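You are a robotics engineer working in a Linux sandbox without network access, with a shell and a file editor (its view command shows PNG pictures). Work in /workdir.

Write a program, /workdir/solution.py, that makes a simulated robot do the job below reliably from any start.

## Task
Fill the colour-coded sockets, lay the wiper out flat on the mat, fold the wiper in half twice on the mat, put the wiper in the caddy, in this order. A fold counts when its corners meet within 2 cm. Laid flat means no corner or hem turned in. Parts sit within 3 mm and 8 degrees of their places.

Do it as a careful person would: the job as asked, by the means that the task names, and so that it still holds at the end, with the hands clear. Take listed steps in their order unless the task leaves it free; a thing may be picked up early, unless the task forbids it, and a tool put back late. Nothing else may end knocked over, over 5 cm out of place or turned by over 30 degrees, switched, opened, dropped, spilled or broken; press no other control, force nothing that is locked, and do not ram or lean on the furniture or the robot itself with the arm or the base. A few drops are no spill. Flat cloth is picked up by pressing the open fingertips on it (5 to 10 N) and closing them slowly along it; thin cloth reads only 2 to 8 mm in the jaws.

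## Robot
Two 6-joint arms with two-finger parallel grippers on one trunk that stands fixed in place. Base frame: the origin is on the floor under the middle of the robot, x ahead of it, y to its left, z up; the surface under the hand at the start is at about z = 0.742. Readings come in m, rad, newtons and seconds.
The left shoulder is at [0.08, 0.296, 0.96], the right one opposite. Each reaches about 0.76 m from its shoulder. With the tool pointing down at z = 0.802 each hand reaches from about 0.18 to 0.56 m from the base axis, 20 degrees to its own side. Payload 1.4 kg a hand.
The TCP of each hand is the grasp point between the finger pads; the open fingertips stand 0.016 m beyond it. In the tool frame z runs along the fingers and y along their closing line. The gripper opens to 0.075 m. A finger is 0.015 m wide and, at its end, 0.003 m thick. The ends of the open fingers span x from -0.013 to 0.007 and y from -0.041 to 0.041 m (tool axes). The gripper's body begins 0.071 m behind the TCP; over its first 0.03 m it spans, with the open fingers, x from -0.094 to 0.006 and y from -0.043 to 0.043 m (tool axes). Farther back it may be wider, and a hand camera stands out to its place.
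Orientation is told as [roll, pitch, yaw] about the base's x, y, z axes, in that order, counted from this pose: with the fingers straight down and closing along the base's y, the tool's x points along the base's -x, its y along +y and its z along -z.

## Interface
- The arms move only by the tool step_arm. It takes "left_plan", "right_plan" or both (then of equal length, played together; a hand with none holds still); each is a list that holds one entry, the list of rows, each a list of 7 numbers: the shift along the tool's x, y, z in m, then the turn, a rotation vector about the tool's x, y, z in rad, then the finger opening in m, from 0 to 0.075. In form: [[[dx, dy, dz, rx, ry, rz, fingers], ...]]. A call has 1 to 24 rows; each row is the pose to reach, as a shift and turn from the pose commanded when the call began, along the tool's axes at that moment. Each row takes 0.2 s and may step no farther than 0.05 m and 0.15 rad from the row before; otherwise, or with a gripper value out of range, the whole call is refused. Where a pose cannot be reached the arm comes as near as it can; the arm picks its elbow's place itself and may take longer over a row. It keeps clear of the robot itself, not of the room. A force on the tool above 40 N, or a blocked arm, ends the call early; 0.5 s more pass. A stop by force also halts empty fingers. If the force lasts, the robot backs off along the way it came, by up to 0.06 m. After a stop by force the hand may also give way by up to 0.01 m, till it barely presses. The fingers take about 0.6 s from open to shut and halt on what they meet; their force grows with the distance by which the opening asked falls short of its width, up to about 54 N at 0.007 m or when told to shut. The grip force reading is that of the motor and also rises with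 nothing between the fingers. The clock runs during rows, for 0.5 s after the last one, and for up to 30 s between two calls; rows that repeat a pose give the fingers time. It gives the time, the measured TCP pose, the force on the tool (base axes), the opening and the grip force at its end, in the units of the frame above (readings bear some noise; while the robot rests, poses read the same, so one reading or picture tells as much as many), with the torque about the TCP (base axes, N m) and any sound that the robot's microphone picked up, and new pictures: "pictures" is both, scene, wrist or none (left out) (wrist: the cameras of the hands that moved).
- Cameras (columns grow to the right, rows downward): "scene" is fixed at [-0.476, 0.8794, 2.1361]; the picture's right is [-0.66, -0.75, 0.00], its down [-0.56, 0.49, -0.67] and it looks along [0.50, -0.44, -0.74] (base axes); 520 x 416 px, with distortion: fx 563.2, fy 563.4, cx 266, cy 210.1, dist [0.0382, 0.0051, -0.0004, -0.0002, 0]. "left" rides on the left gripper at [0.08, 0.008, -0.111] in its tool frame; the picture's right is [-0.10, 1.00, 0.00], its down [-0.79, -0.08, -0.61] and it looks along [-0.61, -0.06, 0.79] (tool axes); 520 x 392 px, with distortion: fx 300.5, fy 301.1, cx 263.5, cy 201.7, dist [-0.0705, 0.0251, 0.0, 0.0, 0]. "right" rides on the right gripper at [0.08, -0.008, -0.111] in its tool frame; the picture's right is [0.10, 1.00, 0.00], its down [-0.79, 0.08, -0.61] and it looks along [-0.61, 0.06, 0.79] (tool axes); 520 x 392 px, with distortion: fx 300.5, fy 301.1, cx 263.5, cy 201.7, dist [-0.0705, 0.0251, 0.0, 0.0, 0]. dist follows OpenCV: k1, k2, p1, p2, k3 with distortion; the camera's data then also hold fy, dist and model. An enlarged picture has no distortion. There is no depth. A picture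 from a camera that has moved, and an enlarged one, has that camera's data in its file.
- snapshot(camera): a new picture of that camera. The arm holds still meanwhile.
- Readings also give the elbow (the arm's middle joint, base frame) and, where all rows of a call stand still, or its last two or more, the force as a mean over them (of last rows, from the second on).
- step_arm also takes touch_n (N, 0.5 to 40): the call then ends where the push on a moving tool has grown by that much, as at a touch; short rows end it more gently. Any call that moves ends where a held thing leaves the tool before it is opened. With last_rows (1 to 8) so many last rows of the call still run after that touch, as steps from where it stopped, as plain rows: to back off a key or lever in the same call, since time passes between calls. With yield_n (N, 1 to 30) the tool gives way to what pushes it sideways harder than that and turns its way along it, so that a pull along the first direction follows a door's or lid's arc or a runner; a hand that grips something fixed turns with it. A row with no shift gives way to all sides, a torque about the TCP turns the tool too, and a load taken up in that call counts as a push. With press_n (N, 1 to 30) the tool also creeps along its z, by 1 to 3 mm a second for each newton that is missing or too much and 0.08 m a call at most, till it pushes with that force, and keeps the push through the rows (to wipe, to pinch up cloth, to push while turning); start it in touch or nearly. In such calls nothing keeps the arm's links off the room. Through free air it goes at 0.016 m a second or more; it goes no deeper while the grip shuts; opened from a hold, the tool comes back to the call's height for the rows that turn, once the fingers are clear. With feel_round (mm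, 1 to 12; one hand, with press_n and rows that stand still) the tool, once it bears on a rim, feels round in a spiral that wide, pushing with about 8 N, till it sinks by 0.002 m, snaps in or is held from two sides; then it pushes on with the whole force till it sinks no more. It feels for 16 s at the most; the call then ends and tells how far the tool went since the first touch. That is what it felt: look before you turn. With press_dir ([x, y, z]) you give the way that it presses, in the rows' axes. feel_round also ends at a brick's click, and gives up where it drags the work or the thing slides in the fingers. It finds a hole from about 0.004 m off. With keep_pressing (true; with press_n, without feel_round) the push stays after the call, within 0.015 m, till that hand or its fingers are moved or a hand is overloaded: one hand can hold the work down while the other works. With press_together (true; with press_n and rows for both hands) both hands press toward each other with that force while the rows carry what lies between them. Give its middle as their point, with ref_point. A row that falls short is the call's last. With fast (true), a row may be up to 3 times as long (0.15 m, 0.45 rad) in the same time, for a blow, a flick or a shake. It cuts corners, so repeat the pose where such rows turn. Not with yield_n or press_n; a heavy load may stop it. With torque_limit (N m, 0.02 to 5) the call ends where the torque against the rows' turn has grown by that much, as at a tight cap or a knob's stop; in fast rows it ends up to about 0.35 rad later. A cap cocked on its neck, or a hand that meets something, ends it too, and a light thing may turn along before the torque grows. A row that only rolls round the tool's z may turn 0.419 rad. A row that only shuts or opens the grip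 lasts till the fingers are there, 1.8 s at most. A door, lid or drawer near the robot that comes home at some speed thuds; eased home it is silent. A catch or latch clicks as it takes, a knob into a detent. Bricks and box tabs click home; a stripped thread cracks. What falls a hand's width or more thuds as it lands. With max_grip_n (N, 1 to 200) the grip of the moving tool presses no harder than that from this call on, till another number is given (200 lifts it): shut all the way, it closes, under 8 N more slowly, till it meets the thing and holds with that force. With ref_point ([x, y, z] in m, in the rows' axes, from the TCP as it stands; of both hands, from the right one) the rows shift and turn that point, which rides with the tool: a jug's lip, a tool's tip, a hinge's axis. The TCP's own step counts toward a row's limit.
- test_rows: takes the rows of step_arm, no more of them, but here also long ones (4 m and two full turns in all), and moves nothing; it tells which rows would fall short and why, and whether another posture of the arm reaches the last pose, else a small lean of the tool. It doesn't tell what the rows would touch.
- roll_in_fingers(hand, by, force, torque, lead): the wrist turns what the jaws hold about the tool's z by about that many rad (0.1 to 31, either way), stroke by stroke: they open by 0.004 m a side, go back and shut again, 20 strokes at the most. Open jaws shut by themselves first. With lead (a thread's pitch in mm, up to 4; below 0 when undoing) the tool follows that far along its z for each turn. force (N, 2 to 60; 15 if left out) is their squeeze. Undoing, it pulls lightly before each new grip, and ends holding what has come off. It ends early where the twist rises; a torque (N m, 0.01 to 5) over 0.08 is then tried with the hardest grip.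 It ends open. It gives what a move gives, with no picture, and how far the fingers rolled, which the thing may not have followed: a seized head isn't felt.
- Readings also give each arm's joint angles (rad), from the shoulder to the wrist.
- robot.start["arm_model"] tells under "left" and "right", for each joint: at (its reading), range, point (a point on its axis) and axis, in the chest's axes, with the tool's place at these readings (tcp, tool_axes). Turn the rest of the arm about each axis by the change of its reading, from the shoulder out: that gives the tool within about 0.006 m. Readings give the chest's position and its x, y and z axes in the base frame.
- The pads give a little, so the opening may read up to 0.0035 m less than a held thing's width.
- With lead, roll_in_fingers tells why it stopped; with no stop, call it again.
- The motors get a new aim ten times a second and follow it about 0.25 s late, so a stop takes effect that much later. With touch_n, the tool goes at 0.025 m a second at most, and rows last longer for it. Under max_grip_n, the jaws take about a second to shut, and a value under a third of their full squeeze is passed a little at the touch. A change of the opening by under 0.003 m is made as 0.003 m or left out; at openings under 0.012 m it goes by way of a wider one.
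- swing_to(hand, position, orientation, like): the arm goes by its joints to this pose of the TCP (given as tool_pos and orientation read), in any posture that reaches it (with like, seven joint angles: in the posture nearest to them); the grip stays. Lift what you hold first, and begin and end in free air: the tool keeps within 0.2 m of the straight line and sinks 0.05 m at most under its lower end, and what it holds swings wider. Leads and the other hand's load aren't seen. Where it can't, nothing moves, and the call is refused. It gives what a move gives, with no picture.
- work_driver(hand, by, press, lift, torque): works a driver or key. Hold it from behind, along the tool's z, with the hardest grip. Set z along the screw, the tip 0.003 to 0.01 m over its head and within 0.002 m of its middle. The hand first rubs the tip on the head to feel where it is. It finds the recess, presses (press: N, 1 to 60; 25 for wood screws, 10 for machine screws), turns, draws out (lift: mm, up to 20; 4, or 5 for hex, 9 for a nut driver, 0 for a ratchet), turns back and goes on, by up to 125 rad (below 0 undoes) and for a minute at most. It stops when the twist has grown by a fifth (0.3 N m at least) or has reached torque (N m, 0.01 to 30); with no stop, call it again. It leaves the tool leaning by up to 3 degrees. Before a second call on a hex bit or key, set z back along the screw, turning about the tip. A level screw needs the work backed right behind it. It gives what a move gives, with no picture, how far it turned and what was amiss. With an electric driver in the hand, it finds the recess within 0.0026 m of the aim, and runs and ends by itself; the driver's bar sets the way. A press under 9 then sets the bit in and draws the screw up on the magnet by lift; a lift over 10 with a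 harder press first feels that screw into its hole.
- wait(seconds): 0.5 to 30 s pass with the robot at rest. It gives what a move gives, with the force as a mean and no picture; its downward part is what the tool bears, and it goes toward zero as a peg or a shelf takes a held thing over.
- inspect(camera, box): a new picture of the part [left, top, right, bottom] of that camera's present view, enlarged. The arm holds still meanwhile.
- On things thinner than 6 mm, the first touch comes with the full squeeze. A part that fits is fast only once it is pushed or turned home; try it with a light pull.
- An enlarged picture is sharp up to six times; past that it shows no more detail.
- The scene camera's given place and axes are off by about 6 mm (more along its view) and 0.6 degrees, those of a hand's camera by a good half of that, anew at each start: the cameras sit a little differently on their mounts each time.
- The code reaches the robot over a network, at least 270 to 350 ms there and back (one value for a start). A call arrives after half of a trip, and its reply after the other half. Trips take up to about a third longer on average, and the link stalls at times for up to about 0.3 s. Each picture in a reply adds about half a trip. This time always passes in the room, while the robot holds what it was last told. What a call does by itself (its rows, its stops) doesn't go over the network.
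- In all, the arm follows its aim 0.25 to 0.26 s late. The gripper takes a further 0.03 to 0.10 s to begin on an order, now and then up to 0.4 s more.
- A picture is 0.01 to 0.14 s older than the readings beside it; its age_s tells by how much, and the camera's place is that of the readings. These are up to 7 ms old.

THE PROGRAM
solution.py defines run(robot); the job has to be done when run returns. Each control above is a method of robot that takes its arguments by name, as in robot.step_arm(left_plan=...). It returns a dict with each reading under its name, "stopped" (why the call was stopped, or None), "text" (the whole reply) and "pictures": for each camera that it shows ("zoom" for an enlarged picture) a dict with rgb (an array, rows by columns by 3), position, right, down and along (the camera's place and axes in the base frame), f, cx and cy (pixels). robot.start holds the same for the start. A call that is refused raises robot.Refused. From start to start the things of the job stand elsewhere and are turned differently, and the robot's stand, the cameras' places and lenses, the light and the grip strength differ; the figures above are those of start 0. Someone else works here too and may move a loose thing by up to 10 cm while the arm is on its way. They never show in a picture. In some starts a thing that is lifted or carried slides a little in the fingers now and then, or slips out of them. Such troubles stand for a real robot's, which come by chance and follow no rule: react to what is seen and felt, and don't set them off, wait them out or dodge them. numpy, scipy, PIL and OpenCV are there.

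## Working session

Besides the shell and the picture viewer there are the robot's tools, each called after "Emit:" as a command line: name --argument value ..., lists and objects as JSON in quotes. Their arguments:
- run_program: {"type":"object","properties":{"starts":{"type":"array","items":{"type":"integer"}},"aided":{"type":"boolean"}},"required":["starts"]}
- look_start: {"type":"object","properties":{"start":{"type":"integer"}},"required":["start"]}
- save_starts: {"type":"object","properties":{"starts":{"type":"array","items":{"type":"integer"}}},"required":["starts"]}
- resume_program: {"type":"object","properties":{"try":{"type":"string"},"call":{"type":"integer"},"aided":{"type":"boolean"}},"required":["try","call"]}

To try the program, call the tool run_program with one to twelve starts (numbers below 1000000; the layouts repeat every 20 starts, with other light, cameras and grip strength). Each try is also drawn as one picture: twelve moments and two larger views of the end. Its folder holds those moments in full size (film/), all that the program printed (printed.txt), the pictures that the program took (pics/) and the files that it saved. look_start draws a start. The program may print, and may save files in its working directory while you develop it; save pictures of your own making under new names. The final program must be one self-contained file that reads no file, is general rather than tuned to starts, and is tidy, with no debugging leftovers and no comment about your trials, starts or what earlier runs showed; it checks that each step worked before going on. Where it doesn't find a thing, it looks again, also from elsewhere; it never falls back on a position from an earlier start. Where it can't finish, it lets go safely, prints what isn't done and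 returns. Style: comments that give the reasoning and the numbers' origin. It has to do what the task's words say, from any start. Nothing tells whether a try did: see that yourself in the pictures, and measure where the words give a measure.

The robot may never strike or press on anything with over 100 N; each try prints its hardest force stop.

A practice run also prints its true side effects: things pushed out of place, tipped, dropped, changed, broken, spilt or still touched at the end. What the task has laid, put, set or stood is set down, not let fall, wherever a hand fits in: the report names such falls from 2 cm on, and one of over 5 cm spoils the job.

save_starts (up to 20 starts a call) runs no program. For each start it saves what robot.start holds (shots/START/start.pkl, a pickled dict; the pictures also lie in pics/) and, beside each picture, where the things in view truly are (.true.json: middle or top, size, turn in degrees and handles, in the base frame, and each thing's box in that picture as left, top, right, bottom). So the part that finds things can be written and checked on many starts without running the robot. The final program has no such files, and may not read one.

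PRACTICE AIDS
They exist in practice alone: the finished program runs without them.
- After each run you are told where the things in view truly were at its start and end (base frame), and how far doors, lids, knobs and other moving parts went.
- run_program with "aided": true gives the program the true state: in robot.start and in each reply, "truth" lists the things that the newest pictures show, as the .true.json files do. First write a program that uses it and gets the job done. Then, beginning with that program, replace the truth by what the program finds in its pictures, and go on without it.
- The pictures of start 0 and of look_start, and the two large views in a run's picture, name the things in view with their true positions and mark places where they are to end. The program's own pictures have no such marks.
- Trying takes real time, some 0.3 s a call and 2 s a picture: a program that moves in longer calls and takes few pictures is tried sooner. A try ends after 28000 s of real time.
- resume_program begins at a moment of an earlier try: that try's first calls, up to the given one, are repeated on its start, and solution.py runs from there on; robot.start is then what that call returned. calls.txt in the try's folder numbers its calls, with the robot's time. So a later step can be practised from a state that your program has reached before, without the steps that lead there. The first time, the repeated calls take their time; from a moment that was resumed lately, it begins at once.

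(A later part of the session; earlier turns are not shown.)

```bash
cd /workdir && cat dev.py ecloth.py e18.py e5.py
```

```text
# ======================= DEV =======================
import pickle, time as _time, traceback, glob, os
np.set_printoptions(linewidth=200, suppress=True, precision=4)
class Tap:
    def __init__(s, robot): s._r=robot; s.start=robot.start; s.Refused=robot.Refused; s.log=[('start',{},robot.start)]; s.truth={}; s._t(robot.start); s.base=0
    def _t(s,o):
        for t in o.get('truth',[]) or []: s.truth[t['name']+('_top' if 'top' in t else '')]=t
    def __getattr__(s,n):
        def f(**k):
            o=getattr(s._r,n)(**k); s.log.append((n,k,o)); s._t(o); return o
        return f
def _key(o): return np.r_[o['time_s']*0.01,o['left_joint angles'],o['right_joint angles']]
def checkpoint(rig,tag):
    r=rig.robot; o=r.wait(seconds=0.5); rig.robot=None
    n=r.base+len(r.log)-1
    blob=pickle.dumps((rig,r.start,r.truth,n,tag)); rig.robot=r
    f='/workdir/tmp/states/%d_%d'%(_time.time()*1000,os.getpid())
    open(f+'.pkl','wb').write(blob); np.save(f+'.npy',_key(o)); print('CP',tag,n,'t',round(o['time_s']))
def _rebind():
    import sys,types
    m=sys.modules.get(Rig.__module__)
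    if m is None or getattr(m,'Rig',None) is not Rig:
        m=types.ModuleType(Rig.__module__); m.__dict__.update(globals()); sys.modules[Rig.__module__]=m
def begin(tap):
    _rebind()
    if tap.start['time_s']<0.01:
        rig=Rig(tap); rig.tag='start'; return rig
    k=_key(tap.start); fs=sorted(glob.glob('/workdir/tmp/states/*.npy'))[::-1]
    d=[np.abs(np.load(f)-k).max() for f in fs]; f=fs[int(np.argmin(d))]
    now=tap.start; exact=min(d)<0.002
    if not exact:
        sp=tap._r.snapshot(camera='scene')['pictures']['scene']['position']
        for f in fs:
            rig,start,truth,n,tag=pickle.load(open(f[:-4]+'.pkl','rb'))
            if dist(rig.scene.p,sp)<1e-3: break
        else: raise SystemExit('no state')
        print('loose state',tag)
    rig,start,truth,n,tag=pickle.load(open(f[:-4]+'.pkl','rb'))
    tap.start=start; tap.truth={**truth,**tap.truth}; tap.base=n; rig.robot=tap; rig.tag=tag if exact else 'loose'
    for a in rig.arms:
        a.read(now); a.anchored=exact
        if not exact: a.command=a.read_p,a.read_R; a.gap=a.width
    return rig
def variant():
    n=int(open('/workdir/tmp/variant').read()); open('/workdir/tmp/variant','w').write(str(n+1)); print('variant',n); return n
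def offset(rig): return rig.mat-np.array(rig.robot.truth['mat_top']['top'][:2])
def peek(rig,c=None,half=0.3):
    c=at(rig.mat+[-0.05,0],0.75) if c is None else c; p=rig.scene; u,v=p.pixel(c); w=p.f*half/((c-p.p)@p.R[:,2])
    rig.robot.inspect(camera='scene',box=[int(max(u-w,0)),int(max(v-0.8*w,0)),int(min(u+w,520)),int(min(v+0.8*w,416))])
    t=rig.robot.truth.get('wiper')
    if t: return np.array(t['own_corners'])[:,:2]+offset(rig)
def tell(rig,tag,c=None,half=0.3):
    W=peek(rig,c,half); t=rig.robot.truth['wiper']; z=np.array(t['own_corners'])[:,2]-MAT_Z
    print(tag,np.round(np.c_[W,z]*1000).astype(int).tolist(),'top',round((t['top_z']-MAT_Z)*1000),t['lies_open'],'sides',np.round(dist(W,np.roll(W,1,0))*1000).astype(int),'gaps',[round(a.width*1000,1) for a in rig.arms])
    return W
_CAMS=[]; _look=Rig.look
def _spy(rig,arm,box=None):
    c=_look(rig,arm,box); r=rig.robot
    _CAMS.append(dict(cam=dict(c.__dict__),arm=arm.name,pose=arm.pose,width=arm.width,mount=arm.mount(),mat=rig.mat,truth=dict(r.truth),n=r.base+len(r.log)-1,note=getattr(rig,'note',''),zoom=box is not None)); return c
Rig.look=_spy
def run(robot):
    tap=Tap(robot)
    try: experiment(tap)
    except Exception: traceback.print_exc(limit=-3)
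    finally: pickle.dump([(n,k,{a:b for a,b in o.items() if a!='pictures'}) for n,k,o in tap.log],open('log.pkl','wb')); pickle.dump(_CAMS,open('cams.pkl','wb'))
def ground(R,z=MAT_Z):
    return z+0.001+0.007*abs(R[2,0])
def reach(arm,xy,yaw,z=MAT_Z,least=0.0):
    for t in np.arange(least,0.66,0.05):
        if arm.ease(at(xy,z),tool(yaw,t))>0.03 and arm.ease(at(xy,z+0.05),tool(yaw,t))>0.02: return tool(yaw,t)
    raise Unfinished(f'no reach {arm.name} {xy} {yaw}')
def pinch(rig,goals,g0=0.03,force=7,n=8,z=MAT_Z):
    rig.fly({a:(at(xy,0.79),R,g0) for a,(xy,R) in goals.items()})
    rig.fly({a:(at(xy,ground(R,z)+0.008),R,g0) for a,(xy,R) in goals.items()},pace=0.015)
    P={}
    for a,(xy,R) in goals.items():
        p=at(xy+0.7*(xy-a.pose[0][:2]),ground(R,z))
        P[a]=[(p,R,g0,force*s) for s in (0,0.3,0.6,1,1)]+[(p,R,g,force) for g in np.linspace(g0,0,n+1)[1:]]+[(p,R,0,force)]*4+[(p,R,0,force*s) for s in (0.5,0)]
    print('pinch',rig.follow(P),[(np.round((a.pose[0]-at(xy,MAT_Z))*1000,1),a.width) for a,(xy,R) in goals.items()])
def snaps(rig):
    for a in rig.arms: rig.look(a)
def slerp(R0,R1,s): return R0@turn(s*rotvec(R0.T@R1))
def pinch2(rig,goals,g0=0.03,force=7,n=8,z=MAT_Z):
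    """goals: arm -> (xy of the middle at the start, R, shift while closing)"""
    rig.fly({a:(at(xy,0.79),R,g0) for a,(xy,R,d) in goals.items()})
    rig.fly({a:(at(xy,ground(R,z)+0.01),R,g0) for a,(xy,R,d) in goals.items()},pace=0.015)
    P={}
    for a,(xy,R,d) in goals.items():
        p=at(xy+0.7*(xy-a.pose[0][:2]),ground(R,z)); d=at(d,0)
        P[a]=[(p,R,g0,force*s) for s in (0,0.3,0.6,1,1)]+[(p+s*d,R,g0*(1-s),force) for s in np.linspace(0,1,n+1)[1:]]+[(p+d,R,0,force)]*4+[(p+d,R,0,force*s) for s in (0.5,0)]
    print('pinch',rig.follow(P),[(np.round((a.pose[0]-at(xy+d,MAT_Z))*1000).tolist(),a.width) for a,(xy,R,d) in goals.items()])
def pinch3(rig,goals,g0=0.04,force=7,n=10,z=MAT_Z):
    rig.fly({a:(at(xy,0.79),R,g0) for a,(xy,R) in goals.items()})
    rig.fly({a:(at(xy,ground(R,z)+0.01),R,g0) for a,(xy,R) in goals.items()},pace=0.015)
    P={}
    for a,(xy,R) in goals.items():
        p=at(xy+0.7*(xy-a.pose[0][:2]),ground(R,z))
        P[a]=[(p,R,g0,force*s) for s in (0,0.3,0.6,1,1)]+[(p,R,g0*(1-s),force) for s in np.linspace(0,1,n+1)[1:]]+[(p,R,0,force)]*3+[(p,R,0,force*s) for s in (0.5,0)]
    print('pinch',rig.follow(P),[(np.round((a.pose[0]-at(xy,MAT_Z))*1000).tolist(),a.width) for a,(xy,R) in goals.items()])
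def arc(p0,p1,R0,R1,peak,zend,n=20):
    L=dist(p0,p1)/2; P=[]
    for s in np.linspace(0,1,n+1)[1:]:
        k=(1-np.cos(np.pi*s))/2
        h=L*peak*(0.5*np.sin(np.pi*s)+0.5*(1-abs(2*k-1)))
        P.append((at(p0+k*(p1-p0),MAT_Z+0.005+zend*s+h),slerp(R0,R1,k),0))
    return P
def view(rig,a,xy,z=0.93,yaw=0.5):
    rig.fly({a:(at(xy,z),tool(yaw),OPEN)}); c=rig.look(a); park(rig,a); return c
def laypath(p0,d,L,R,zend=0.006,extra=0.03,n=16):
    """from hanging at p0 (xy) along d"""
    P=[]
    for s in np.linspace(0,1,n+1)[1:]:
        P.append((at(p0+d*s*(L+extra),MAT_Z+zend+(L+0.012-zend)*(1-s)),R,0))
    return P
def slide(rig,arm,a,yaw0,b,yaw1,F=3,gap=OPEN,tilt=None):
    R0=reach(arm,a,yaw0) if tilt is None else tool(yaw0,tilt); R1=reach(arm,b,yaw1) if tilt is None else tool(yaw1,tilt)
    rig.fly({arm:(at(a,0.79),R0,gap)}); rig.fly({arm:(at(a,ground(R0)+0.01),R0,gap)},pace=0.015)
    P=[(at(a,ground(R0)),R0,gap,F*s) for s in (0,0.5,1,1)]
    n=int(max(dist(a,b)/0.015,abs(yaw1-yaw0)/0.08))+1
    for s in np.linspace(0,1,n+1)[1:]:
        R=slerp(R0,R1,s); P.append((at(a+s*(b-a),ground(R)),R,gap,F))
    P+=[P[-1]]*2
    print('slide',rig.follow({arm:P}),np.round((arm.pose[0]-at(b,MAT_Z))*1000),arm.force)
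    rig.fly({arm:(at(b,0.79),R1,gap)},pace=0.015)
def outline(rig):
    peek(rig); t=rig.robot.truth['wiper']; C=np.array(t['corners'])[:,:2]+offset(rig); c=C.mean(0)
    return np.array([C[np.argmax((C-c)@d)] for d in ((-1,1),(-1,-1),(1,-1),(1,1))])
def pinch4(rig,goals,g0=0.04,force=7,n=10,z=MAT_Z):
    rig.fly({a:(at(xy,0.79),R,g0) for a,(xy,R) in goals.items()})
    rig.fly({a:(at(xy,ground(R,z)+0.01),R,g0) for a,(xy,R) in goals.items()},pace=0.015)
    P={}
    for a,(xy,R) in goals.items():
        p=at(xy+0.7*(xy-a.pose[0][:2]),ground(R,z))
        P[a]=[(p,R,g0,force*s) for s in (0,0.3,0.6,1,1)]+[(p,R,g0*(1-s),force) for s in np.linspace(0,1,n+1)[1:]]+[(p,R,0,force)]*3+[(p,R,0,force*s) for s in (0.5,0)]
    rig.follow({a:p[:5] for a,p in P.items()}); print('press',[(np.round((a.pose[0]-at(xy,MAT_Z))*1000).tolist(),a.force.tolist()) for a,(xy,R) in goals.items()])
    print('pinch',rig.follow({a:p[5:] for a,p in P.items()}),[(np.round((a.pose[0]-at(xy,MAT_Z))*1000).tolist(),a.width) for a,(xy,R) in goals.items()])
def corners(rig):
    rig.robot.inspect(camera='scene',box=[200,150,320,250]); W=np.array(rig.robot.truth['wiper']['own_corners']); return W[[3,0,1,2]]*1000
def show(rig,tag):
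    W=corners(rig); print(tag,'x',(W[:3,0]-W[3,0]).round(),'y',(W[:3,1]-W[3,1]).round(),'z',(W[:,2]-742).round(),'max',round(dist(W[:,None],W).max()),'top',round((rig.robot.truth['wiper']['top_z']-MAT_Z)*1e3))
def pinch5(rig,G,g0,F):
    rig.fly({a:(at(xy,0.775),R,g0) for a,(xy,R) in G.items()})
    rig.fly({a:(at(xy,ground(R)+0.01),R,g0) for a,(xy,R) in G.items()},pace=0.015)
    S={a:(at(xy+0.7*(xy-a.pose[0][:2]),ground(R)),R) for a,(xy,R) in G.items()}; g=g0
    for _ in range(5):
        s=rig.follow({a:[(*S[a],g,F*k) for k in (0,0.3,0.6,1,1)]+[(*S[a],w,F) for w in np.linspace(g,0,int(g/0.0052)+2)[1:]]+[(*S[a],0,F)]*3 for a in G})
        if not s: break
        print('stop',s[:30],[a.force[2] for a in G]); g=min(a.width for a in G)
    return S
def unpinch(rig,S,g0,F):
    rig.follow({a:[(*S[a],w,F) for w in np.linspace(0,g0,11)[1:]]+[(*S[a],g0,F*k) for k in (1,0.5,0)]+[(at(S[a][0],0.775),S[a][1],g0)] for a in S})
def hem_profile(cam,a,n,u):
    s=np.arange(-0.04,0.0401,0.002); h=np.arange(-0.012,0.04,0.001)
    P=at(a+s[:,None,None]*u+0*h[None,:,None],MAT_Z+h[None,:]+0*s[:,None])
    red=cam.sample(colour_masks(cam.rgb)['red']&cam.clear,P)>0.5
    return s,h[red.argmax(1)]
def side_pose(u,s,psi,rho,pitch): return turn(angle_of(u)*UP)@turn([0,-pitch,0])@turn([-s*rho,0,0])@tool(-s*psi)
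def squeeze(rig,a,g0,g1,step=0.006,hold=2):
    gs=list(np.linspace(g0,g1,int(abs(g0-g1)/step)+2)[1:])+[g1]*hold
    return rig.step({a:[[0]*6+[g] for g in gs]})['stopped']
def press(rig,a,xy,R,g,F):
    rig.fly({a:(at(xy,0.775),R,g)}); rig.fly({a:(at(xy,ground(R)+0.01),R,g)},pace=0.015)
    p=at(xy+0.7*(xy-a.pose[0][:2]),ground(R)); rig.follow({a:[(p,R,g,F*k) for k in (0,0.3,0.6,1,1)]}); return p
def experiment(tap):
    rig=begin(tap); r,l=rig.right,rig.left
    F,g0=8,0.072; ro=0.8; gl=0.03
    for e,q,yaw,gt in ((.055,.055,90,.03),(.05,.052,60,.03),(.045,.045,45,.03),(.055,.075,70,.03)):
        C=outline(rig); n=unit(C[0]+C[3]-C[1]-C[2]); u=-across(n); W0=corners(rig); u3=at(u,0)
        Rl=side_pose(u,1,0,ro,0.1); a=C[3]-0.04*u
        def low(inset,z,along=0,g=gl): return at(a-n*inset+u*along,MAT_Z+z)-Rl[:,1]*(g/2+0.003)-u3*0.003,Rl,g
        R=tool(angle_of(u)+yaw*DEG,0.72); xy=C[3]-q*u-e*n
        rig.fly({l:low(-0.05,0.01,0.06)}); p=press(rig,r,xy,R,g0,F)
        s=squeeze(rig,r,g0,gt); print('tent',(e,q,yaw),s,(corners(rig)-W0).round().astype(int).tolist()); c=rig.look(l)
        print([rig.allows(l,[low(i,0.003,0.01)[:2]]) for i in (-0.02,-0.01,0,0.005,0.01,0.02)])
        rig.fly({l:(at(a+n*0.05+u*0.02,MAT_Z+0.02),tool(angle_of(-n),0.7),0.07)}); rig.look(l)
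        squeeze(rig,r,gt,0.074); rig.follow({r:[(p,R,0.074,0),(p+0.03*UP,R,0.074)]}); print('flat',(corners(rig)-W0)[:,:2].round().astype(int).tolist())
def experiment(tap):
    rig=begin(tap); r,l=rig.right,rig.left
    v=variant()
    W=peek(rig); g0=0.04
    G={}
    if v==0:
        for a,far,near in ((l,W[3],W[0]),(r,W[2],W[1])):
            xy=(far+near)/2+np.array([0,-a.side])*0.025; G[a]=(xy,tool(-np.pi/2*a.side,0.35))
    else:
        G[r]=(W.mean(0),tool(np.pi/2,0.1))
    pinch3(rig,G,g0); tell(rig,'pinched')
    L=0.169-g0/2
    rig.fly({a:(at(xy,MAT_Z+L+0.012),R,0) for a,(xy,R) in G.items()},pace=0.012)
    rig.fly({a:(at(xy+[0.08,0],MAT_Z+L+0.012),R,0) for a,(xy,R) in G.items()},pace=0.012,hold=3); tell(rig,'up')
    P={a:laypath(xy+[0.08,0],np.array([-1,0]),L,R) for a,(xy,R) in G.items()}
    print(rig.follow(P)); tell(rig,'down'); snaps(rig)
    rig.grip({a:0.04 for a in G},rows=4); snaps(rig)
    rig.fly({a:(p[-1][0]+[0,0,0.06],p[-1][1],None) for a,p in P.items()},pace=0.015)
    park(rig,l,r); tell(rig,'folded')
    view(rig,r,rig.mat+[-0.1,0])
    checkpoint(rig,'fold1')
```

```bash
cd /workdir && cat src/30_mat.py; cat e16.py; ls runs | tail -5; ls runs/052_start0 runs/051_start0; cat e17.py | head -30
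```

```text
# ---------------------------------------------------------------------------------------------
# The mat: its printed grid is the ruler by which both arms are calibrated
# ---------------------------------------------------------------------------------------------

MAT_HALF = np.array([0.235, 0.21])      # 9 by 8 cells and a border of 1 cm
CELL = 0.05
GRID_PHASE = np.array([CELL / 2, 0.0])  # with 9 cells along x, the middle lies between two lines


def mat_colour(rgb, strict=1.15):
    red, green, blue = np.moveaxis(np.asarray(rgb, np.float32), -1, 0)
    return (green > strict * red + 3) & (blue > (0.5 + strict / 2) * red + 3) & (green > 0.8 * blue)


def table_colour(rgb):
    red, green, blue = np.moveaxis(np.asarray(rgb, np.float32), -1, 0)
    return (red > 1.1 * blue) & (green > 1.03 * blue) & (green > 0.7 * red) & (red > 0.95 * green) & (red > 80)


def grid_line_pixels(rgb):
    """Sub-pixel points on the mat's thin bright lines, and the lines' directions there."""
    grey = smooth(rgb[..., :2].mean(-1), 1.2)
    gx, gy = cv2.Sobel(grey, -1, 1, 0) / 8, cv2.Sobel(grey, -1, 0, 1) / 8
    xx, yy, xy = (cv2.Sobel(grey, -1, *order) / 4 for order in ((2, 0), (0, 2), (1, 1)))
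    bend = (xx + yy) / 2 - np.hypot((xx - yy) / 2, xy)          # strongly negative across a bright line
    normal = 0.5 * np.arctan2(2 * xy, xx - yy) + np.pi / 2
    nx, ny = np.cos(normal), np.sin(normal)
    crest = -(gx * nx + gy * ny) / np.minimum(bend, -1e-3)
    good = ~grown(~mat_colour(cv2.medianBlur(rgb, 11)), 1) & (bend < -1.2)
    good &= np.maximum(np.abs(crest * nx), np.abs(crest * ny)) < 0.55
    good[:3] = good[-3:] = good[:, :3] = good[:, -3:] = False
    v, u = np.nonzero(good)
    return np.stack([u + (crest * nx)[good], v + (crest * ny)[good]], 1), np.stack([-ny[good], nx[good]], 1)


def fit_grid(camera, middle):
    """The camera as the grid shows it, given the mat's middle; None if too little grid is seen.

    The grid repeats, so the place returned is the fitting one nearest to the camera's given place.
    """
    pixels, tangents = grid_line_pixels(camera.rgb)
    if len(pixels) < 400:
        return None
    rays = unit(camera.ray(pixels))
    normals = unit(np.cross(rays, camera.ray(pixels + tangents)))
    fixed = (np.abs(normals[:, 0]) < np.abs(normals[:, 1])).astype(int)    # the coordinate a line holds fixed

    # The turn first: each straight piece spans a plane with the camera that must hold the x or y axis.
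    usable = np.abs(normals[:, :2]).min(1) < 0.3
    cells = np.round(pixels).astype(int)
    planes, runs, weights, straight = [], [], [], np.zeros(len(pixels), bool)
    for axis in (0, 1):
        chosen = np.nonzero(usable & (fixed == axis))[0]
        mask = np.zeros(camera.rgb.shape[:2], np.uint8)
        mask[cells[chosen, 1], cells[chosen, 0]] = 1
        pieces = cv2.connectedComponents(mask)[1][cells[chosen, 1], cells[chosen, 0]]
        for piece in np.nonzero(np.bincount(pieces) >= 12)[0]:
            members = chosen[pieces == piece]
            _, spread, vt = np.linalg.svd(rays[members], full_matrices=False)
            if spread[2] / np.sqrt(len(members)) < 0.5 / camera.f:
                planes.append(vt[2])
                runs.append(1 - axis)
                weights.append(min(len(members), 50) / 30)
                straight[members] = True
    if min(runs.count(0), runs.count(1)) < 6:
        return None
    planes, w = np.array(planes), np.zeros(3)
    for scale in (0.05, 0.01):
        w = least_squares(lambda w: (planes @ turn(w).T)[np.arange(len(runs)), runs] * weights, w,
                          loss="cauchy", f_scale=scale).x

    # Then the height at which the lines fall 5 cm apart, and their phase.
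    keep = straight & ((rays @ turn(w).T)[:, 2] < -0.3)
    pixels, tangents, rays, fixed = pixels[keep], tangents[keep], rays[keep], fixed[keep]
    each = np.arange(len(rays))

    def slope(w, rays):
        d = rays @ turn(w).T
        return (d[:, :2] / -d[:, 2:])[each, fixed]

    s = slope(w, rays)
    heights = camera.p[2] - MAT_Z + np.arange(-0.025, 0.025, 0.001)
    waves = np.exp(2j * np.pi * heights[:, None] * s / CELL) / (1 + s * s)
    sums = np.stack([waves[:, fixed == axis].sum(1) for axis in (0, 1)], 1)
    best = np.abs(sums).sum(1).argmax()
    origin = middle + GRID_PHASE
    shift = wrap(origin - np.angle(sums[best]) / (2 * np.pi) * CELL - camera.p[:2], CELL)
    step = np.r_[shift, MAT_Z + heights[best] - camera.p[2], w]

    # Last, all six together, on distances in pixels.
    per_pixel = heights[best] * np.abs(slope(w, camera.ray(pixels + across(tangents))) - s) + 1e-5

    def misfit(step):
        p = camera.p + step[:3]
        return wrap((p[:2] - origin)[fixed] + (p[2] - MAT_Z) * slope(step[3:], rays), CELL) / per_pixel

    for scale in (2.0, 0.5):
        step = least_squares(misfit, step, loss="cauchy", f_scale=scale, x_scale=0.01).x
    good = np.abs(misfit(step)) < 1
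    p = camera.p + step[:3]
    lines = np.round(((p[:2] - origin)[fixed] + (p[2] - MAT_Z) * slope(step[3:], rays)) / CELL)
    counts = [np.unique(lines[good & (fixed == axis)], return_counts=True)[1] for axis in (0, 1)]
    if good.mean() < 0.85 or min((c > 25).sum() for c in counts) < 3:
        return None
    return camera.nudged(step)


def mat_evidence(cameras, middle):
    """By how many whole cells the mat's middle is off, judged from where mat and bare table are seen."""
    points = plane_grid(middle, MAT_HALF + 3 * CELL, 0.005)
    votes = np.zeros(points.shape[:2])
    for camera in cameras:
        rgb = cv2.medianBlur(camera.rgb, 5)
        votes += camera.sample(mat_colour(rgb, 1.3).astype(float) - table_colour(rgb), at(points, MAT_Z))
    shifts = plane_grid((0, 0), 3 * CELL, CELL).reshape(-1, 2)
    scores = [votes[(np.abs(points - middle - shift) < MAT_HALF).all(-1)].sum() for shift in shifts]
    return shifts[np.argmax(scores)]


def find_fingertips(arm, cameras):
    """The directions in which a camera sees its own fingertips, from enlarged pictures over the mat."""
    # The fingers are grey and stay put.  The mat is teal, and its lines and glare are bright and move.
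    greys = [(tints(rgb)[0] > -0.12) & (rgb[..., 1] < 150) for rgb in (smooth(c.rgb, 1) for c in cameras)]
    finger = opened(np.mean(greys, axis=0) > 0.7, 2)
    found = []
    for u, v in np.round(arm.camera_at(np.zeros(3), np.eye(3), cameras[0]).pixel(APEXES)).astype(int):
        # The mount is off by up to 8 mm, which is 40 enlarged pixels.
        left, top = max(u - 55, 0), max(v - 50, 0)
        pieces = ndimage.label(finger[top:v + 70, left:u + 55])[0]
        rows, columns = np.nonzero((pieces > 0) & (pieces == np.bincount(pieces[-1], minlength=2)[1:].argmax() + 1))
        # A tip is about 20 pixels wide, 15 below its end; anything else is a misreading.
        if len(rows) < 200 or rows.min() < 5 or not 12 < (rows == rows.min() + 15).sum() < 30:
            return None
        found.append([left + columns[rows < rows.min() + 5].mean(), top + rows.min() - 0.5])
    return cameras[0].ray(found) @ cameras[0].R


def park(rig, *arms):
    """Takes hands up and out to their own sides, where they hide nothing and are in nobody's way."""
    rig.fly({arm: (np.array([0.27, 0.42 * arm.side, 0.93]), tool(0), None) for arm in arms})


def calibrate(rig):
    """Finds the mat and, from pictures of its grid, the errors of both arms and their cameras."""
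    park(rig, *rig.arms)
    scene = Camera(rig.robot.snapshot(camera="scene")["pictures"]["scene"])
    points = plane_grid((0.45, 0.0), (0.4, 0.6), 0.01)
    seen = opened(scene.sample(mat_colour(cv2.medianBlur(scene.rgb, 5), 1.3), at(points, MAT_Z)) > 0.5, 2)
    # If the scene camera can't see it, the first views are aimed at the table ahead.
    middle = np.percentile(points[seen], [3, 97], axis=0).mean(0) if seen.sum() > 200 else np.array([0.45, 0.0])

    # Ahead, to the arm's side, height, yaw toward the other side, tilt and roll: views that turn
    # each wrist joint both ways.  The later ones stand in for views that show too little grid.
    views = [(-0.17, 0.04, 0.94, 0.3, 0.0, 0.0), (-0.03, 0.10, 0.88, 0.7, 0.45, 0.0),
             (-0.08, 0.06, 0.87, 1.45, 0.15, 0.15), (-0.16, -0.02, 0.87, 1.0, -0.1, -0.2),
             (-0.17, 0.12, 0.86, -0.2, 0.15, 0.15), (-0.11, 0.08, 0.87, 0.6, 0.0, 0.0),
             (-0.14, 0.0, 0.92, 0.8, 0.1, 0.0), (-0.2, 0.1, 0.9, 0.3, 0.2, -0.1), (-0.1, 0.14, 0.9, 1.1, 0.2, 0.0)]
    for arm in (rig.right, rig.left):
        cameras, tips = [], []
        between_tips = arm.camera_at(np.zeros(3), np.eye(3)).pixel(APEXES).mean(0)
        for ahead, aside, z, yaw, tilt, roll in views:
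            p = at(middle + [ahead, aside * arm.side], z)
            R = tool(-yaw * arm.side, tilt, roll * arm.side)
            for _ in range(8):          # a view that is out of reach is taken from nearer by
                if arm.ease(p, R) < 0.05:
                    p[:2] -= 0.015 * heading(arm.outward(p))
            p[0] = max(p[0], 0.27)      # keeps the camera off the robot's own deck
            if arm.ease(p, R) < 0.02:
                continue
            rig.fly({arm: (p, R, OPEN)}, hold=1)
            camera = rig.look(arm)
            seen = fit_grid(camera, middle)
            if seen is None:
                continue
            if not cameras:
                # The first view settles which cell is which.  For the first arm it also places the
                # mat, and with that the frame in which everything else is measured.
                if rig.mat is None:
                    middle = middle - (seen.p - camera.p)[:2]
                    seen = seen.placed(at(camera.p, seen.p[2]), seen.R)
                    middle = rig.mat = middle + mat_evidence([seen], middle)
                else:
                    seen = seen.placed(seen.p - at(mat_evidence([seen], middle), 0), seen.R)
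            cameras.append(seen)
            arm.learn(seen)
            if len(cameras) >= 3:
                tips.append(rig.look(arm, np.r_[between_tips - [108, 81], between_tips + [108, 81]]))
            if len(cameras) >= 6:
                arm.apex_rays = find_fingertips(arm, tips)
                if arm.apex_rays is not None:
                    break
        if len(cameras) < 4 or np.any(np.abs(mat_evidence(cameras, middle)) > CELL / 2):
            raise Unfinished(f"the {arm.name} camera can't make out the mat's grid")
        arm.refit()
        park(rig, arm)
def rolled(R,axis,ang): return turn(at(axis,0)*ang)@R
def hem_profile(cam,a,n,u):
    """height of the red silhouette's lower border in the upright plane through the hem"""
    s=np.arange(-0.05,0.0501,0.002); h=np.arange(-0.012,0.04,0.001)
    P=at(a+s[:,None,None]*u+0*h[None,:,None],MAT_Z+h[None,:]+0*s[:,None])
    red=cam.sample(colour_masks(cam.rgb)['red']|~cam.clear,P)>0.5
    return s,h[red.argmax(1)]
def experiment(tap):
    rig=begin(tap); r,l=rig.right,rig.left
    v=variant(); bias,gt=VAR[v]
    C=outline(rig); a,b=(C[0]+C[3])/2,(C[1]+C[2])/2; n=unit(a-b); u=-across(n); W0=corners(rig)
    F,g0=8,0.072; ro=0.72; gl=0.04
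    xy=b+n*0.092; R=tool(angle_of(n),0.65); Rl=rolled(tool(angle_of(u)),u,-ro)
    def low(inset,z,along=0,g=gl):   # pose with the lower fingertip there
        return at(a-n*inset+u*along,MAT_Z+z)-Rl[:,1]*(g/2+0.003)-u3*0.003,Rl,g
    u3=at(u,0)
    rig.fly({r:(at(xy,0.78),R,g0),l:low(-0.04,0.04,0.03)})
    rig.fly({r:(at(xy,ground(R)+0.01),R,g0),l:low(-0.04,0.008,0.03)},pace=0.015)
    p=at(xy+0.7*(xy-r.pose[0][:2]),ground(R))
    s=rig.follow({r:[(p,R,g0,F*k) for k in (0,0.3,0.6,1,1)]+[(p,R,w,F) for w in np.linspace(g0,gt,7)[1:]]+[(p,R,gt,F)]*2}); print('tent',s,(corners(rig)-W0)[:,:2].round().tolist()); c=rig.look(l)
    s,h=hem_profile(c,a-n*0.002,n,u); print((h*1000).round().astype(int)[::2].tolist()); w=np.maximum(h-0.5*h.max(),0); apex=s@w/w.sum(); print('apex',apex)
    s=rig.follow({l:[low(i,0.003,apex) for i in np.linspace(-0.03,0.006,8)]+[low(0.006,0.003,apex)]*2}); print('in',s,((l.pose[0]-low(0.006,0.003,apex)[0])*1e3).round()); rig.look(l)
    rig.grip({l:0.0},rows=4); print('grip',l.width); rig.look(l)
    rig.follow({r:[(p,R,w,F) for w in np.linspace(gt,0.075,7)[1:]]+[(p,R,0.075,0),(p+0.03*UP,R,0.075)]}); rig.look(l); rig.look(r)
    W=corners(rig); print('flat',(W-W0)[:,:2].round().tolist())
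    def off():
        W=corners(rig)/1000; m=W[:,:2].mean(0)+offset(rig); return (l.pose[0][:2]+0.003*u-m)@u
    e=off(); print('off centre',e); pl=low(0.006,0.003,apex)[0]+(bias-e)*u3
    rig.grip({l:0.012}); rig.fly({l:(pl,Rl,0.012)},pace=0.004,hold=1); rig.grip({l:0.0}); print('off centre',off(),l.width); rig.look(l)
    C=outline(rig); a,b=(C[0]+C[3])/2,(C[1]+C[2])/2; n=unit(a-b); u=-across(n)
    xr=b+n*0.018; Rr=tool(angle_of(n),0.5)
    S=pinch5(rig,{r:(xr,Rr)},0.045,8); rig.follow({r:[(*S[r],0,8*k) for k in (0.5,0)]}); print('R',r.width); rig.look(r)
    G={l:(pl[:2],Rl,0,0.0),r:(xr,Rr,-0.015,1)}; print('sep',dist(pl[:2],xr))
    H=0.15; d=-u; pre=-0.10*d; ax=np.cross(UP,at(d,0))
    def poly(pts,step=0.012):
        pts=np.array(pts,float); rows=[]
        for a,b in zip(pts,pts[1:]):
            m=int(max(dist(a[:2],b[:2])/step,abs(a[2]-b[2])/0.1))+1; rows+=list(np.linspace(a,b,m+1)[1:])
        return {a:[(at(xy+pre+d*(s+dz*min(s/0.14,1)*0.5),MAT_Z+h+dz*(h-0.015)/(H-0.015)),turn(ax*ro*k)@R,0) for s,h,ro in rows] for a,(xy,R,dz,k) in G.items()}
    rig.fly({a:(at(xy,MAT_Z+H+dz),R,0) for a,(xy,R,dz,k) in G.items()},pace=0.012)
    rig.fly({a:(at(xy+pre,MAT_Z+H+dz),R,0) for a,(xy,R,dz,k) in G.items()},pace=0.02,hold=2); show(rig,'up'); rig.look(l); rig.look(r)
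    P=poly([(0,H,0),(0.08,0.07,0.2),(0.14,0.02,0.6),(0.17,0.015,0.6)])
    s=rig.follow(P); show(rig,'down'+(s or '')); rig.look(l); rig.look(r)
    rig.grip({l:0.012,r:0.025},rows=3)
    rig.fly({l:(P[l][-1][0]+at(n*0.05,0.005),Rl,None),r:(P[r][-1][0]+at(d*0.02-n*0.02,0.04),P[r][-1][1],None)},pace=0.008); show(rig,'end'); rig.look(l)
    rig.fly({a:(a.pose[0]+0.08*UP,G[a][1],None) for a in G})
    park(rig,l); rig.fly({r:(at(C.mean(0)+[-0.06,0],0.88),tool(0.3),OPEN)}); rig.look(r)
VAR=[(0.008,0.03),(0.008,0.03)]
049_start0
050_start0
051_start0
052_start0
053_start0
runs/051_start0:
calls.txt
cams.pkl
film
film.png
log.pkl
pics
printed.txt
solution.py

runs/052_start0:
calls.txt
cams.pkl
film
film.png
log.pkl
pics
printed.txt
solution.py
def hem_profile(cam,a,n,u):
    s=np.arange(-0.04,0.0401,0.002); h=np.arange(-0.012,0.04,0.001)
    P=at(a+s[:,None,None]*u+0*h[None,:,None],MAT_Z+h[None,:]+0*s[:,None])
    red=cam.sample(colour_masks(cam.rgb)['red']&cam.clear,P)>0.5
    return s,h[red.argmax(1)]
def side_pose(u,s,psi,rho,pitch): return turn(angle_of(u)*UP)@turn([0,-pitch,0])@turn([-s*rho,0,0])@tool(-s*psi)
```

```bash
cd /workdir && cat src/55_kitting.py
```

```text
# ---------------------------------------------------------------------------------------------
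# Step 1: the parts go into their sockets, by the left hand
# ---------------------------------------------------------------------------------------------

GRIP_HEIGHT = 0.029     # fingertips above a part's foot: 9 mm are left over the strip when it is home
GRIP_AHEAD = 0.004      # the pads' middle lies this far ahead of the fingertips' line
ABOVE_PARTS = 0.85      # fingertips at this height clear the tallest part, even in its socket


class Kitting:
    def __init__(self, rig):
        self.rig, self.arm = rig, rig.left
        self.parts, self.caddy = kit(), Caddy()
        self.held = None        # the part in the fingers,
        self.in_hand = None     # and its foot and axis in their frame
        self.glimpses = []      # pictures from places where a part was not as expected
        self.chance = np.random.default_rng(0)

    def floor_at(self, xy):
        if self.caddy.within(CADDY_BOX, xy):
            return TRAY_Z if self.caddy.within(TRAY_BOX, xy) else STRIP_Z
        return MAT_Z if (np.abs(xy[:2] - self.rig.mat) < MAT_HALF).all() else TABLE_Z

    def things(self, but=None):
        """Points on the parts, to keep clear of."""
        return np.reshape([part.surface() for part in self.parts if part is not but and part.foot is not None], (-1, 3))

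    def survey(self):
        """Finds the caddy and all the parts; if some are missing, it looks from more places."""
        arm, caddy = self.arm, self.caddy
        cameras, self.glimpses = self.glimpses, []
        rounds = [[(0.2, 0.3, 0.95, 0), (0.31, 0.37, 0.95, 0), (0.39, 0.3, 0.94, 0)],
                  [(0.3, 0.15, 0.95, -0.9), (0.22, 0.2, 0.94, -1.5), (0.24, 0.46, 0.94, 1.1), (0.37, 0.45, 0.94, 0.6)],
                  [(0.42, 0.1, 0.93, -0.4), (0.3, -0.03, 0.94, -0.9), (0.22, 0.4, 0.9, -1.2), (0.46, 0.36, 0.9, 0)]]
        for views in rounds:
            for x, y, z, yaw in views:
                p = np.array([x, y, z])
                self.rig.fly({arm: (p, tool(yaw, arm.least_tilt([p], yaw)), OPEN)}, hold=1)
                cameras.append(self.rig.look(arm))
            if not (any([caddy.sight(camera) for camera in cameras]) if caddy.slots else caddy.read_code(cameras)):
                continue
            for part in self.parts:
                part.seated = self.in_socket(part, cameras)
                home = at(caddy.socket(part), TRAY_Z), UP
                part.foot, part.axis = home if part.seated else part.locate(cameras, self.floor_at)
            # A part that seems to lie may only be seen badly, so that calls for the second round too.
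            if all(part.foot is not None and (part.axis[2] > 0.7 or len(cameras) > 5) for part in self.parts):
                return
        if caddy.slots is None:
            raise Unfinished("the caddy's sockets are nowhere to be seen")

    def in_socket(self, part, cameras):
        """Whether pictures show a part standing sunk in its socket."""
        foot, votes = at(self.caddy.socket(part), TRAY_Z), []
        for camera in cameras:
            # Standing on the strip instead, it would show 2 cm higher and longer.
            match, in_view, _ = part.sunk().overlap(camera, foot, UP)
            votes.append(in_view * np.array([1, match, part.overlap(camera, at(foot, STRIP_Z), UP)[0]]))
        seen, home, proud = np.sum(votes, axis=0)
        # Seated parts give 0.45 to 0.85, one that lies across its socket up to 0.5.  What was felt decides between.
        return home > 0.35 * seen - 0.01 if part.seated else home > max(0.55 * seen, 0.3, proud - 0.08 * seen)

    def close_up(self, point, half=110):
        """An enlarged picture round a point."""
        half = np.array([half, 0.75 * half])
        middle = np.clip(self.arm.camera_at(*self.arm.pose).pixel(point), half, self.arm.lens.clear.shape[::-1] - half)
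        return self.rig.look(self.arm, np.r_[middle - half, middle + half])

    def hover(self, part, tips, opening, yaws, tilts):
        """Goes above a part, turned for an easy grip with a free view, and finds it anew from there."""
        arm, others, options = self.arm, self.things(part), []
        above = at(tips, ABOVE_PARTS)
        for yaw in yaws:
            for tilt in {arm.least_tilt([tips, above], yaw, least) for least in tilts}:
                R = tool(yaw, tilt)
                eye = arm.camera_at(above, R).p
                past_deck = np.interp(DECK[1], [TABLE_Z, eye[2]], [tips[0] - part.radius, eye[0]]) - DECK[0]
                room = min([hand_room(tips + up * UP, R, opening, others) for up in (0, 0.02, 0.04)] + [0.012])
                if tilt < 0.46:
                    # Chance decides between equals, so a second try is not the same as the first.
                    options.append((200 * room + 20 * min(past_deck, 0) - 2 * abs(tilt) - 0.1 * abs(yaw - 0.3)
                                    + 0.3 * self.chance.random() * part.mishaps, yaw, tilt))
        for _, yaw, tilt in sorted(options, reverse=True):
            R = tool(yaw, tilt)
            if self.rig.allows(arm, [(above, R), (tips - [0.006, 0, 0], R)]):
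                self.rig.fly({arm: (above, R, opening)}, hold=1)
                self.find_again(part)
                return yaw, R
        raise Unfinished(f"the {part.name} is out of reach")

    def find_again(self, part):
        score, foot, axis = part.refined(self.close_up(part.foot + part.middle * part.axis), part.foot, part.axis, 0.015)
        self.note = round(score, 2)
        if score < 0.45:
            self.glimpses = [self.rig.look(self.arm)]
            raise Unfinished(f"the {part.name} is no longer where it was")
        part.foot, part.axis = foot, axis

    def take(self, part, tips, R):
        """Goes straight down round a part and grips it.  The arm's lag, read part way, is made up for."""
        arm = self.arm
        lag = np.zeros(2)
        for height in (0.045, 0.02, -0.001):
            self.rig.fly({arm: (tips + at(lag, height), R, None)}, pace=0.015)
            lag += 0.7 * (tips - arm.pose[0])[:2]
        self.rig.grip({arm: 0.0})
        if not -0.005 < arm.width - 2 * part.radius < 0.002:        # the pads give by up to 3.5 mm
            raise Unfinished(f"the fingers didn't close on the {part.name}")
        p, R = arm.pose
        # The fingers have pushed it to the middle between them and squared it to their pads.
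        self.held, self.in_hand = part, (R.T @ (part.foot - p) * [1, 0, 1], unit(R.T @ part.axis * [1, 0, 1]))

    def holding(self, foot, yaw):
        """The hand's pose that holds the part upright with its foot at a place."""
        in_hand, axis = self.in_hand
        R = tool(yaw, np.arctan2(-axis[0], -axis[2]))
        return foot - R @ in_hand, R, 0.0

    def held_pose(self):
        p, R = self.arm.pose
        return p + R @ self.in_hand[0], R @ self.in_hand[1]

    def check_hold(self, stopped):
        part = self.held
        if self.arm.width < part.radius:
            self.held = None
            raise Unfinished(f"the {part.name} slipped from the fingers")
        if stopped:
            raise Unfinished(f"a move with the {part.name} was cut short: {stopped}")

    def carry(self, goal):
        """Takes the hand to a pose, with the held part no higher than the things on the way call for."""
        part, start, others = self.held, self.arm.pose, self.things(self.held)
        count = int(max(dist(start[0][:2], goal[0][:2]) / 0.012, np.linalg.norm(rotvec(start[1].T @ goal[1])) / 0.1))
        poses = [between(start, goal, share) for share in np.linspace(0, 1, count + 2)]
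        for p, R in poses:
            ends = p + (self.in_hand[0] + [[0], [0.5 * part.height], [part.height]] * self.in_hand[1]) @ R.T
            lowest = ends[:, 2].min() - part.radius * np.hypot(*(R @ self.in_hand[1])[:2])
            floor = STRIP_Z if self.caddy.within(CADDY_BOX, ends, 0.035).any() else MAT_Z
            below = dist(others[:, None, :2], ends[:, :2]).min(1) < part.radius + 0.012
            p[2] += others[below, 2].max(initial=floor) + 0.012 - lowest
            while hand_room(p, R, 2 * part.radius, others) < 0.007:
                p[2] += 0.005
        heights = ndimage.maximum_filter1d([p[2] for p, _ in poses], 3)
        corners = [start] + [(at(p, z), R) for (p, R), z in zip(poses, heights)] + [goal]
        path = [(*between(a, b, share), 0.0) for a, b in zip(corners, corners[1:])
                for share in np.linspace(0, 1, int(dist(a[0], b[0]) / 0.018) + 2)[1:]]
        self.check_hold(self.rig.follow({self.arm: path}))

    def set_down(self, goal):
        """Carries the held part to where the hand at this pose rests it on its floor, and lets go."""
        arm, part = self.arm, self.held
        p, R = goal[:2]
        self.carry((p + 0.012 * UP, R))
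        self.check_hold(self.rig.move({arm: (p - 0.003 * UP, R, 0.0)}, pace=0.006))
        foot, axis = self.held_pose()
        part.foot, part.axis = foot, UP if axis[2] > 0.7 else unit(at(axis, 0))
        self.let_go(0.016)

    def let_go(self, spare):
        arm = self.arm
        self.rig.grip({arm: 2 * self.held.radius + spare})
        self.held = None
        self.rise()

    def rise(self):
        """Straight up until the fingers are clear of everything."""
        p, R = self.arm.pose
        if p[2] < ABOVE_PARTS - 0.005:
            self.rig.fly({self.arm: (at(p, ABOVE_PARTS), R, None)}, pace=0.02)

    def sight_socket(self):
        """Measures the caddy from close by, and returns the picture."""
        caddy = self.caddy
        camera = self.close_up(at(caddy.socket(self.held), STRIP_Z + 0.005), 130)

        def labels():
            return fit_edges(camera, caddy.wire, [*caddy.origin, caddy.yaw], [0.004, 0.004, 0.02], [0.004, 0.002, 0.001])

        caddy.sight(camera)
        x, share = labels()
        if share < 0.5 and caddy.sight(self.rig.look(self.arm)):
            x, share = labels()
        if share < 0.5:
            raise Unfinished("the caddy is no longer where it was")
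        caddy.origin, caddy.yaw = x[:2], x[2]
        return camera

    def sight_hold(self, camera, slid):
        """Measures how the part now sits in the fingers, given how far it is known to have slid up."""
        part, (p, R), (foot, axis) = self.held, self.arm.pose, self.held_pose()

        def pose(x):    # slid along itself, swung about the closing line, and shifted across the pads
            swung = turn(R[:, 1] * x[1]) @ axis
            return foot + 0.036 * (axis - swung) + x[0] * swung + x[2] * R[:, 1] + x[3] * np.cross(R[:, 1], axis), swung

        def fit(slide, swing, spread):
            return fit_edges(camera, lambda x: part.wire(camera, *pose(x)), [slide, swing, 0, 0], spread,
                             [0.003, 0.0015, 0.001])

        # One picture hardly tells a slide from a shift, so the part is taken to sit as before while that fits.
        y, share = fit(slid, 0, [0.0002, 0.01, 0.0007, 0.002])
        if share < 0.65:
            guesses = [(slide, swing) for slide in (0, -0.005, -0.01) for swing in (0, 0.15, -0.15)] + [(-0.015, 0)]
            other, better = max((fit(*guess, [0.003, 0.05, 0.0007, 0.001]) for guess in guesses), key=lambda fit: fit[1])
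            if better > share + 0.12:
                y, share = other, better
        if share < 0.4:
            raise Unfinished(f"the {part.name} has shifted too far in the fingers")
        foot, axis = pose(y)
        self.in_hand = R.T @ (foot - p), R.T @ axis
        self.note = round(share, 2), (y * [1000, 57, 1000, 1000]).round(1).tolist()

    def insert(self, part):
        """Puts the held part into its socket, which has only 0.8 mm to spare on each side."""
        arm, caddy = self.arm, self.caddy
        # Turned by 0.9 rad toward the empty side, the fingers pass in front of the neighbour.
        options = []
        for yaw in caddy.yaw + np.arange(-1.2, 1.3, 0.15):
            p, R, _ = self.holding(at(caddy.socket(part), TRAY_Z), yaw)
            room = min(hand_room(p, R, 2 * part.radius + 0.006, self.things(part)), 0.007)
            options.append((room + 0.1 * min(arm.ease(at(p, ABOVE_PARTS), R), 0.05) - 1e-4 * abs(yaw - 0.3), yaw))
        yaw = max(options)[1]

        def go(offset, *heights):
            """Takes the foot through heights over the rim; returns how far it then is from the socket's mouth."""
            poses = [self.holding(at(caddy.socket(part) + offset, STRIP_Z + height), yaw) for height in heights]
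            self.check_hold(self.rig.follow({arm: poses}))
            return self.held_pose()[0] - at(caddy.socket(part), STRIP_Z)

        slid = 0.0
        for attempt in range(8):
            # Over the dark hole the foot's edge wouldn't show, so it is measured over the tray's edge.
            self.carry(self.holding(at(caddy.socket(part) + 0.028 * heading(caddy.yaw), STRIP_Z + 0.016), yaw)[:2])
            self.sight_hold(self.sight_socket(), slid)
            # If measuring twice hasn't helped, the aim goes round the measured place.
            aim = 0.0012 * heading(2.4 * attempt) * (attempt > 1)
            go(0.014 * heading(caddy.yaw), 0.016)
            lag = aim - go(aim, 0.016, 0.016, 0.011, 0.006)[:2]
            self.sight_socket()
            # Friction leaves the hand a millimetre or two off, but alike each time it comes down alike.
            descent, T = (0.012, 0.012, 0.008, 0.004), []
            for _ in range(4):
                miss = aim - go(aim + lag, *descent, 0.001)[:2]
                T.append((miss * 1000).round(1).tolist())
                if dist(miss, 0) < 0.0005:
                    break
                lag += 0.8 * miss
            else:
                go(aim + lag, *descent)
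            # Pressed on the rim with 6 N, the soft arm still reads 3 to 5 mm deep; in the hole, 10 or more.
            end = go(aim + lag, -0.002, -0.005, -0.009, -0.013)
            depth = -end[2]
            self.trace.append((self.note, T, (end * 1000).round(1).tolist()))
            if depth > 0.008 and -go(aim + lag, -0.018, -0.023)[2] > 0.016:
                part.foot, part.axis, part.seated = at(caddy.socket(part), TRAY_Z), UP, True
                self.let_go(0.006)
                part.seated = self.in_socket(part, [self.rig.look(arm)])
                return
            slid = depth - 0.004 if abs(depth - 0.004) > 0.002 else 0.0
            go(aim + lag, 0.0, 0.008, 0.016)
        raise Unfinished(f"the {part.name} won't go into its socket")

    def pick(self, part):
        """Takes a standing part from above."""
        height = part.foot[2] + GRIP_HEIGHT
        # Close to the deck the wrist has room only if the fingers lean back toward the robot.
        tilts = (0, -0.25) if part.foot[0] < DECK[0] + 0.08 else (0,)
        yaw, R = self.hover(part, at(part.foot, height), 2 * part.radius + 0.02, np.arange(-1.8, 1.9, 0.2), tilts)
        self.take(part, at(part.foot[:2] - GRIP_AHEAD * heading(yaw), height), R)

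    def free_spot(self):
        """A place on the mat, in easy reach and away from the parts."""
        spots = [np.array([x, self.rig.mat[1] + y]) for x in self.rig.mat[0] - np.array([0.1, 0.15]) for y in (0.1, 0.03)]
        return max(spots, key=lambda spot: dist(self.things(self.held)[:, :2], spot).min(initial=0.12))

    def stand_up(self, part):
        """Stands a fallen part on its foot.  That takes room, so it is first laid out on the mat."""
        arm, opening = self.arm, 2 * part.radius + 0.016

        def tips(height):
            return part.foot + 0.031 * part.axis + (height - part.radius) * UP

        def nearest(yaw):
            return yaw + wrap(angle_of(part.axis) - yaw, np.pi)

        along = wrap(angle_of(part.axis) + np.array([0, np.pi]))
        yaw, R = self.hover(part, tips(0.004), opening, along, (0,))
        self.take(part, tips(0.004), turn((nearest(yaw) - yaw) * UP) @ R)
        # Facing across its arm, the hand can lean far forward and far back.
        spot, (_, R) = self.free_spot(), arm.pose
        sideways = arm.outward(spot) + np.pi / 2
        facing = sideways if part.axis[:2] @ heading(yaw) < 0 else sideways - np.pi
        self.carry((at(arm.pose[0], arm.pose[0][2] + 0.012), R))
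        halfway = turn(wrap(arm.outward(spot) - yaw) * UP) @ R
        self.carry((at(spot, MAT_Z + 0.02), halfway))
        self.set_down((at(spot, MAT_Z + 0.004), turn(wrap(facing - yaw) * UP) @ R))

        # Gripped with the fingers leaning 45 degrees toward its foot, it is upright when they lean as far back.
        self.rig.fly({arm: (at(spot, ABOVE_PARTS), tool(arm.outward(spot)), opening)})
        self.rig.fly({arm: (at(spot, ABOVE_PARTS), tool(sideways), opening)}, hold=1)
        part.foot[2] = MAT_Z + part.radius
        self.find_again(part)
        yaw = nearest(sideways)
        self.rig.fly({arm: (tips(0.06), tool(yaw, 0.78), opening)})
        self.take(part, tips(0.008), tool(yaw, 0.78))
        upright = self.holding(at(spot, MAT_Z), yaw)
        for goal in ((tips(0.055), arm.pose[1], 0.0), (upright[0] + 0.02 * UP, *upright[1:])):
            self.check_hold(self.rig.move({arm: goal}, pace=0.015))
        self.set_down(upright)
        part.foot[2] = MAT_Z
        self.rig.fly({arm: (at(spot, ABOVE_PARTS), tool(yaw), None)})

    def recover(self):
        """After a mishap: stands or lays what is still held on the mat, and gets the hand clear."""
        arm = self.arm
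        if self.held and arm.width > self.held.radius:
            p, R = arm.pose
            foot, axis = self.held_pose()
            lowest = foot[2] - self.held.radius * np.hypot(*axis[:2])
            self.set_down((at(self.free_spot(), MAT_Z + p[2] - lowest), R))
        self.held = None
        if arm.width > 0.003:
            self.rig.grip({arm: min(arm.width + 0.007, OPEN)})
        self.rise()
        self.rig.robot.wait(seconds=2)      # a fallen part has to come to rest

    def run(self):
        self.trace = []
        self.survey()
        while True:
            left = [part for part in self.parts if not part.seated]
            # Along the row, so that each part has a neighbour on one side only; a troublesome one waits.
            part = min(left, key=lambda part: (part.mishaps // 5, self.caddy.slots[part.colour]), default=None)
            if part is None:
                return
            if part.mishaps >= 8:
                raise Unfinished("not in their sockets: " + ", ".join(part.name for part in left))
            try:
                if part.foot is None:
                    raise Unfinished(f"the {part.name} is nowhere to be seen")
                if part.axis[2] < 0.7:
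                    self.stand_up(part)
                self.pick(part)
                self.insert(part)
                if not part.seated:
                    raise Unfinished(f"the {part.name} doesn't show in its socket")
            except Unfinished as mishap:
                print(f"trying again: {mishap}")
                part.mishaps += 1
                self.recover()
                self.survey()
```

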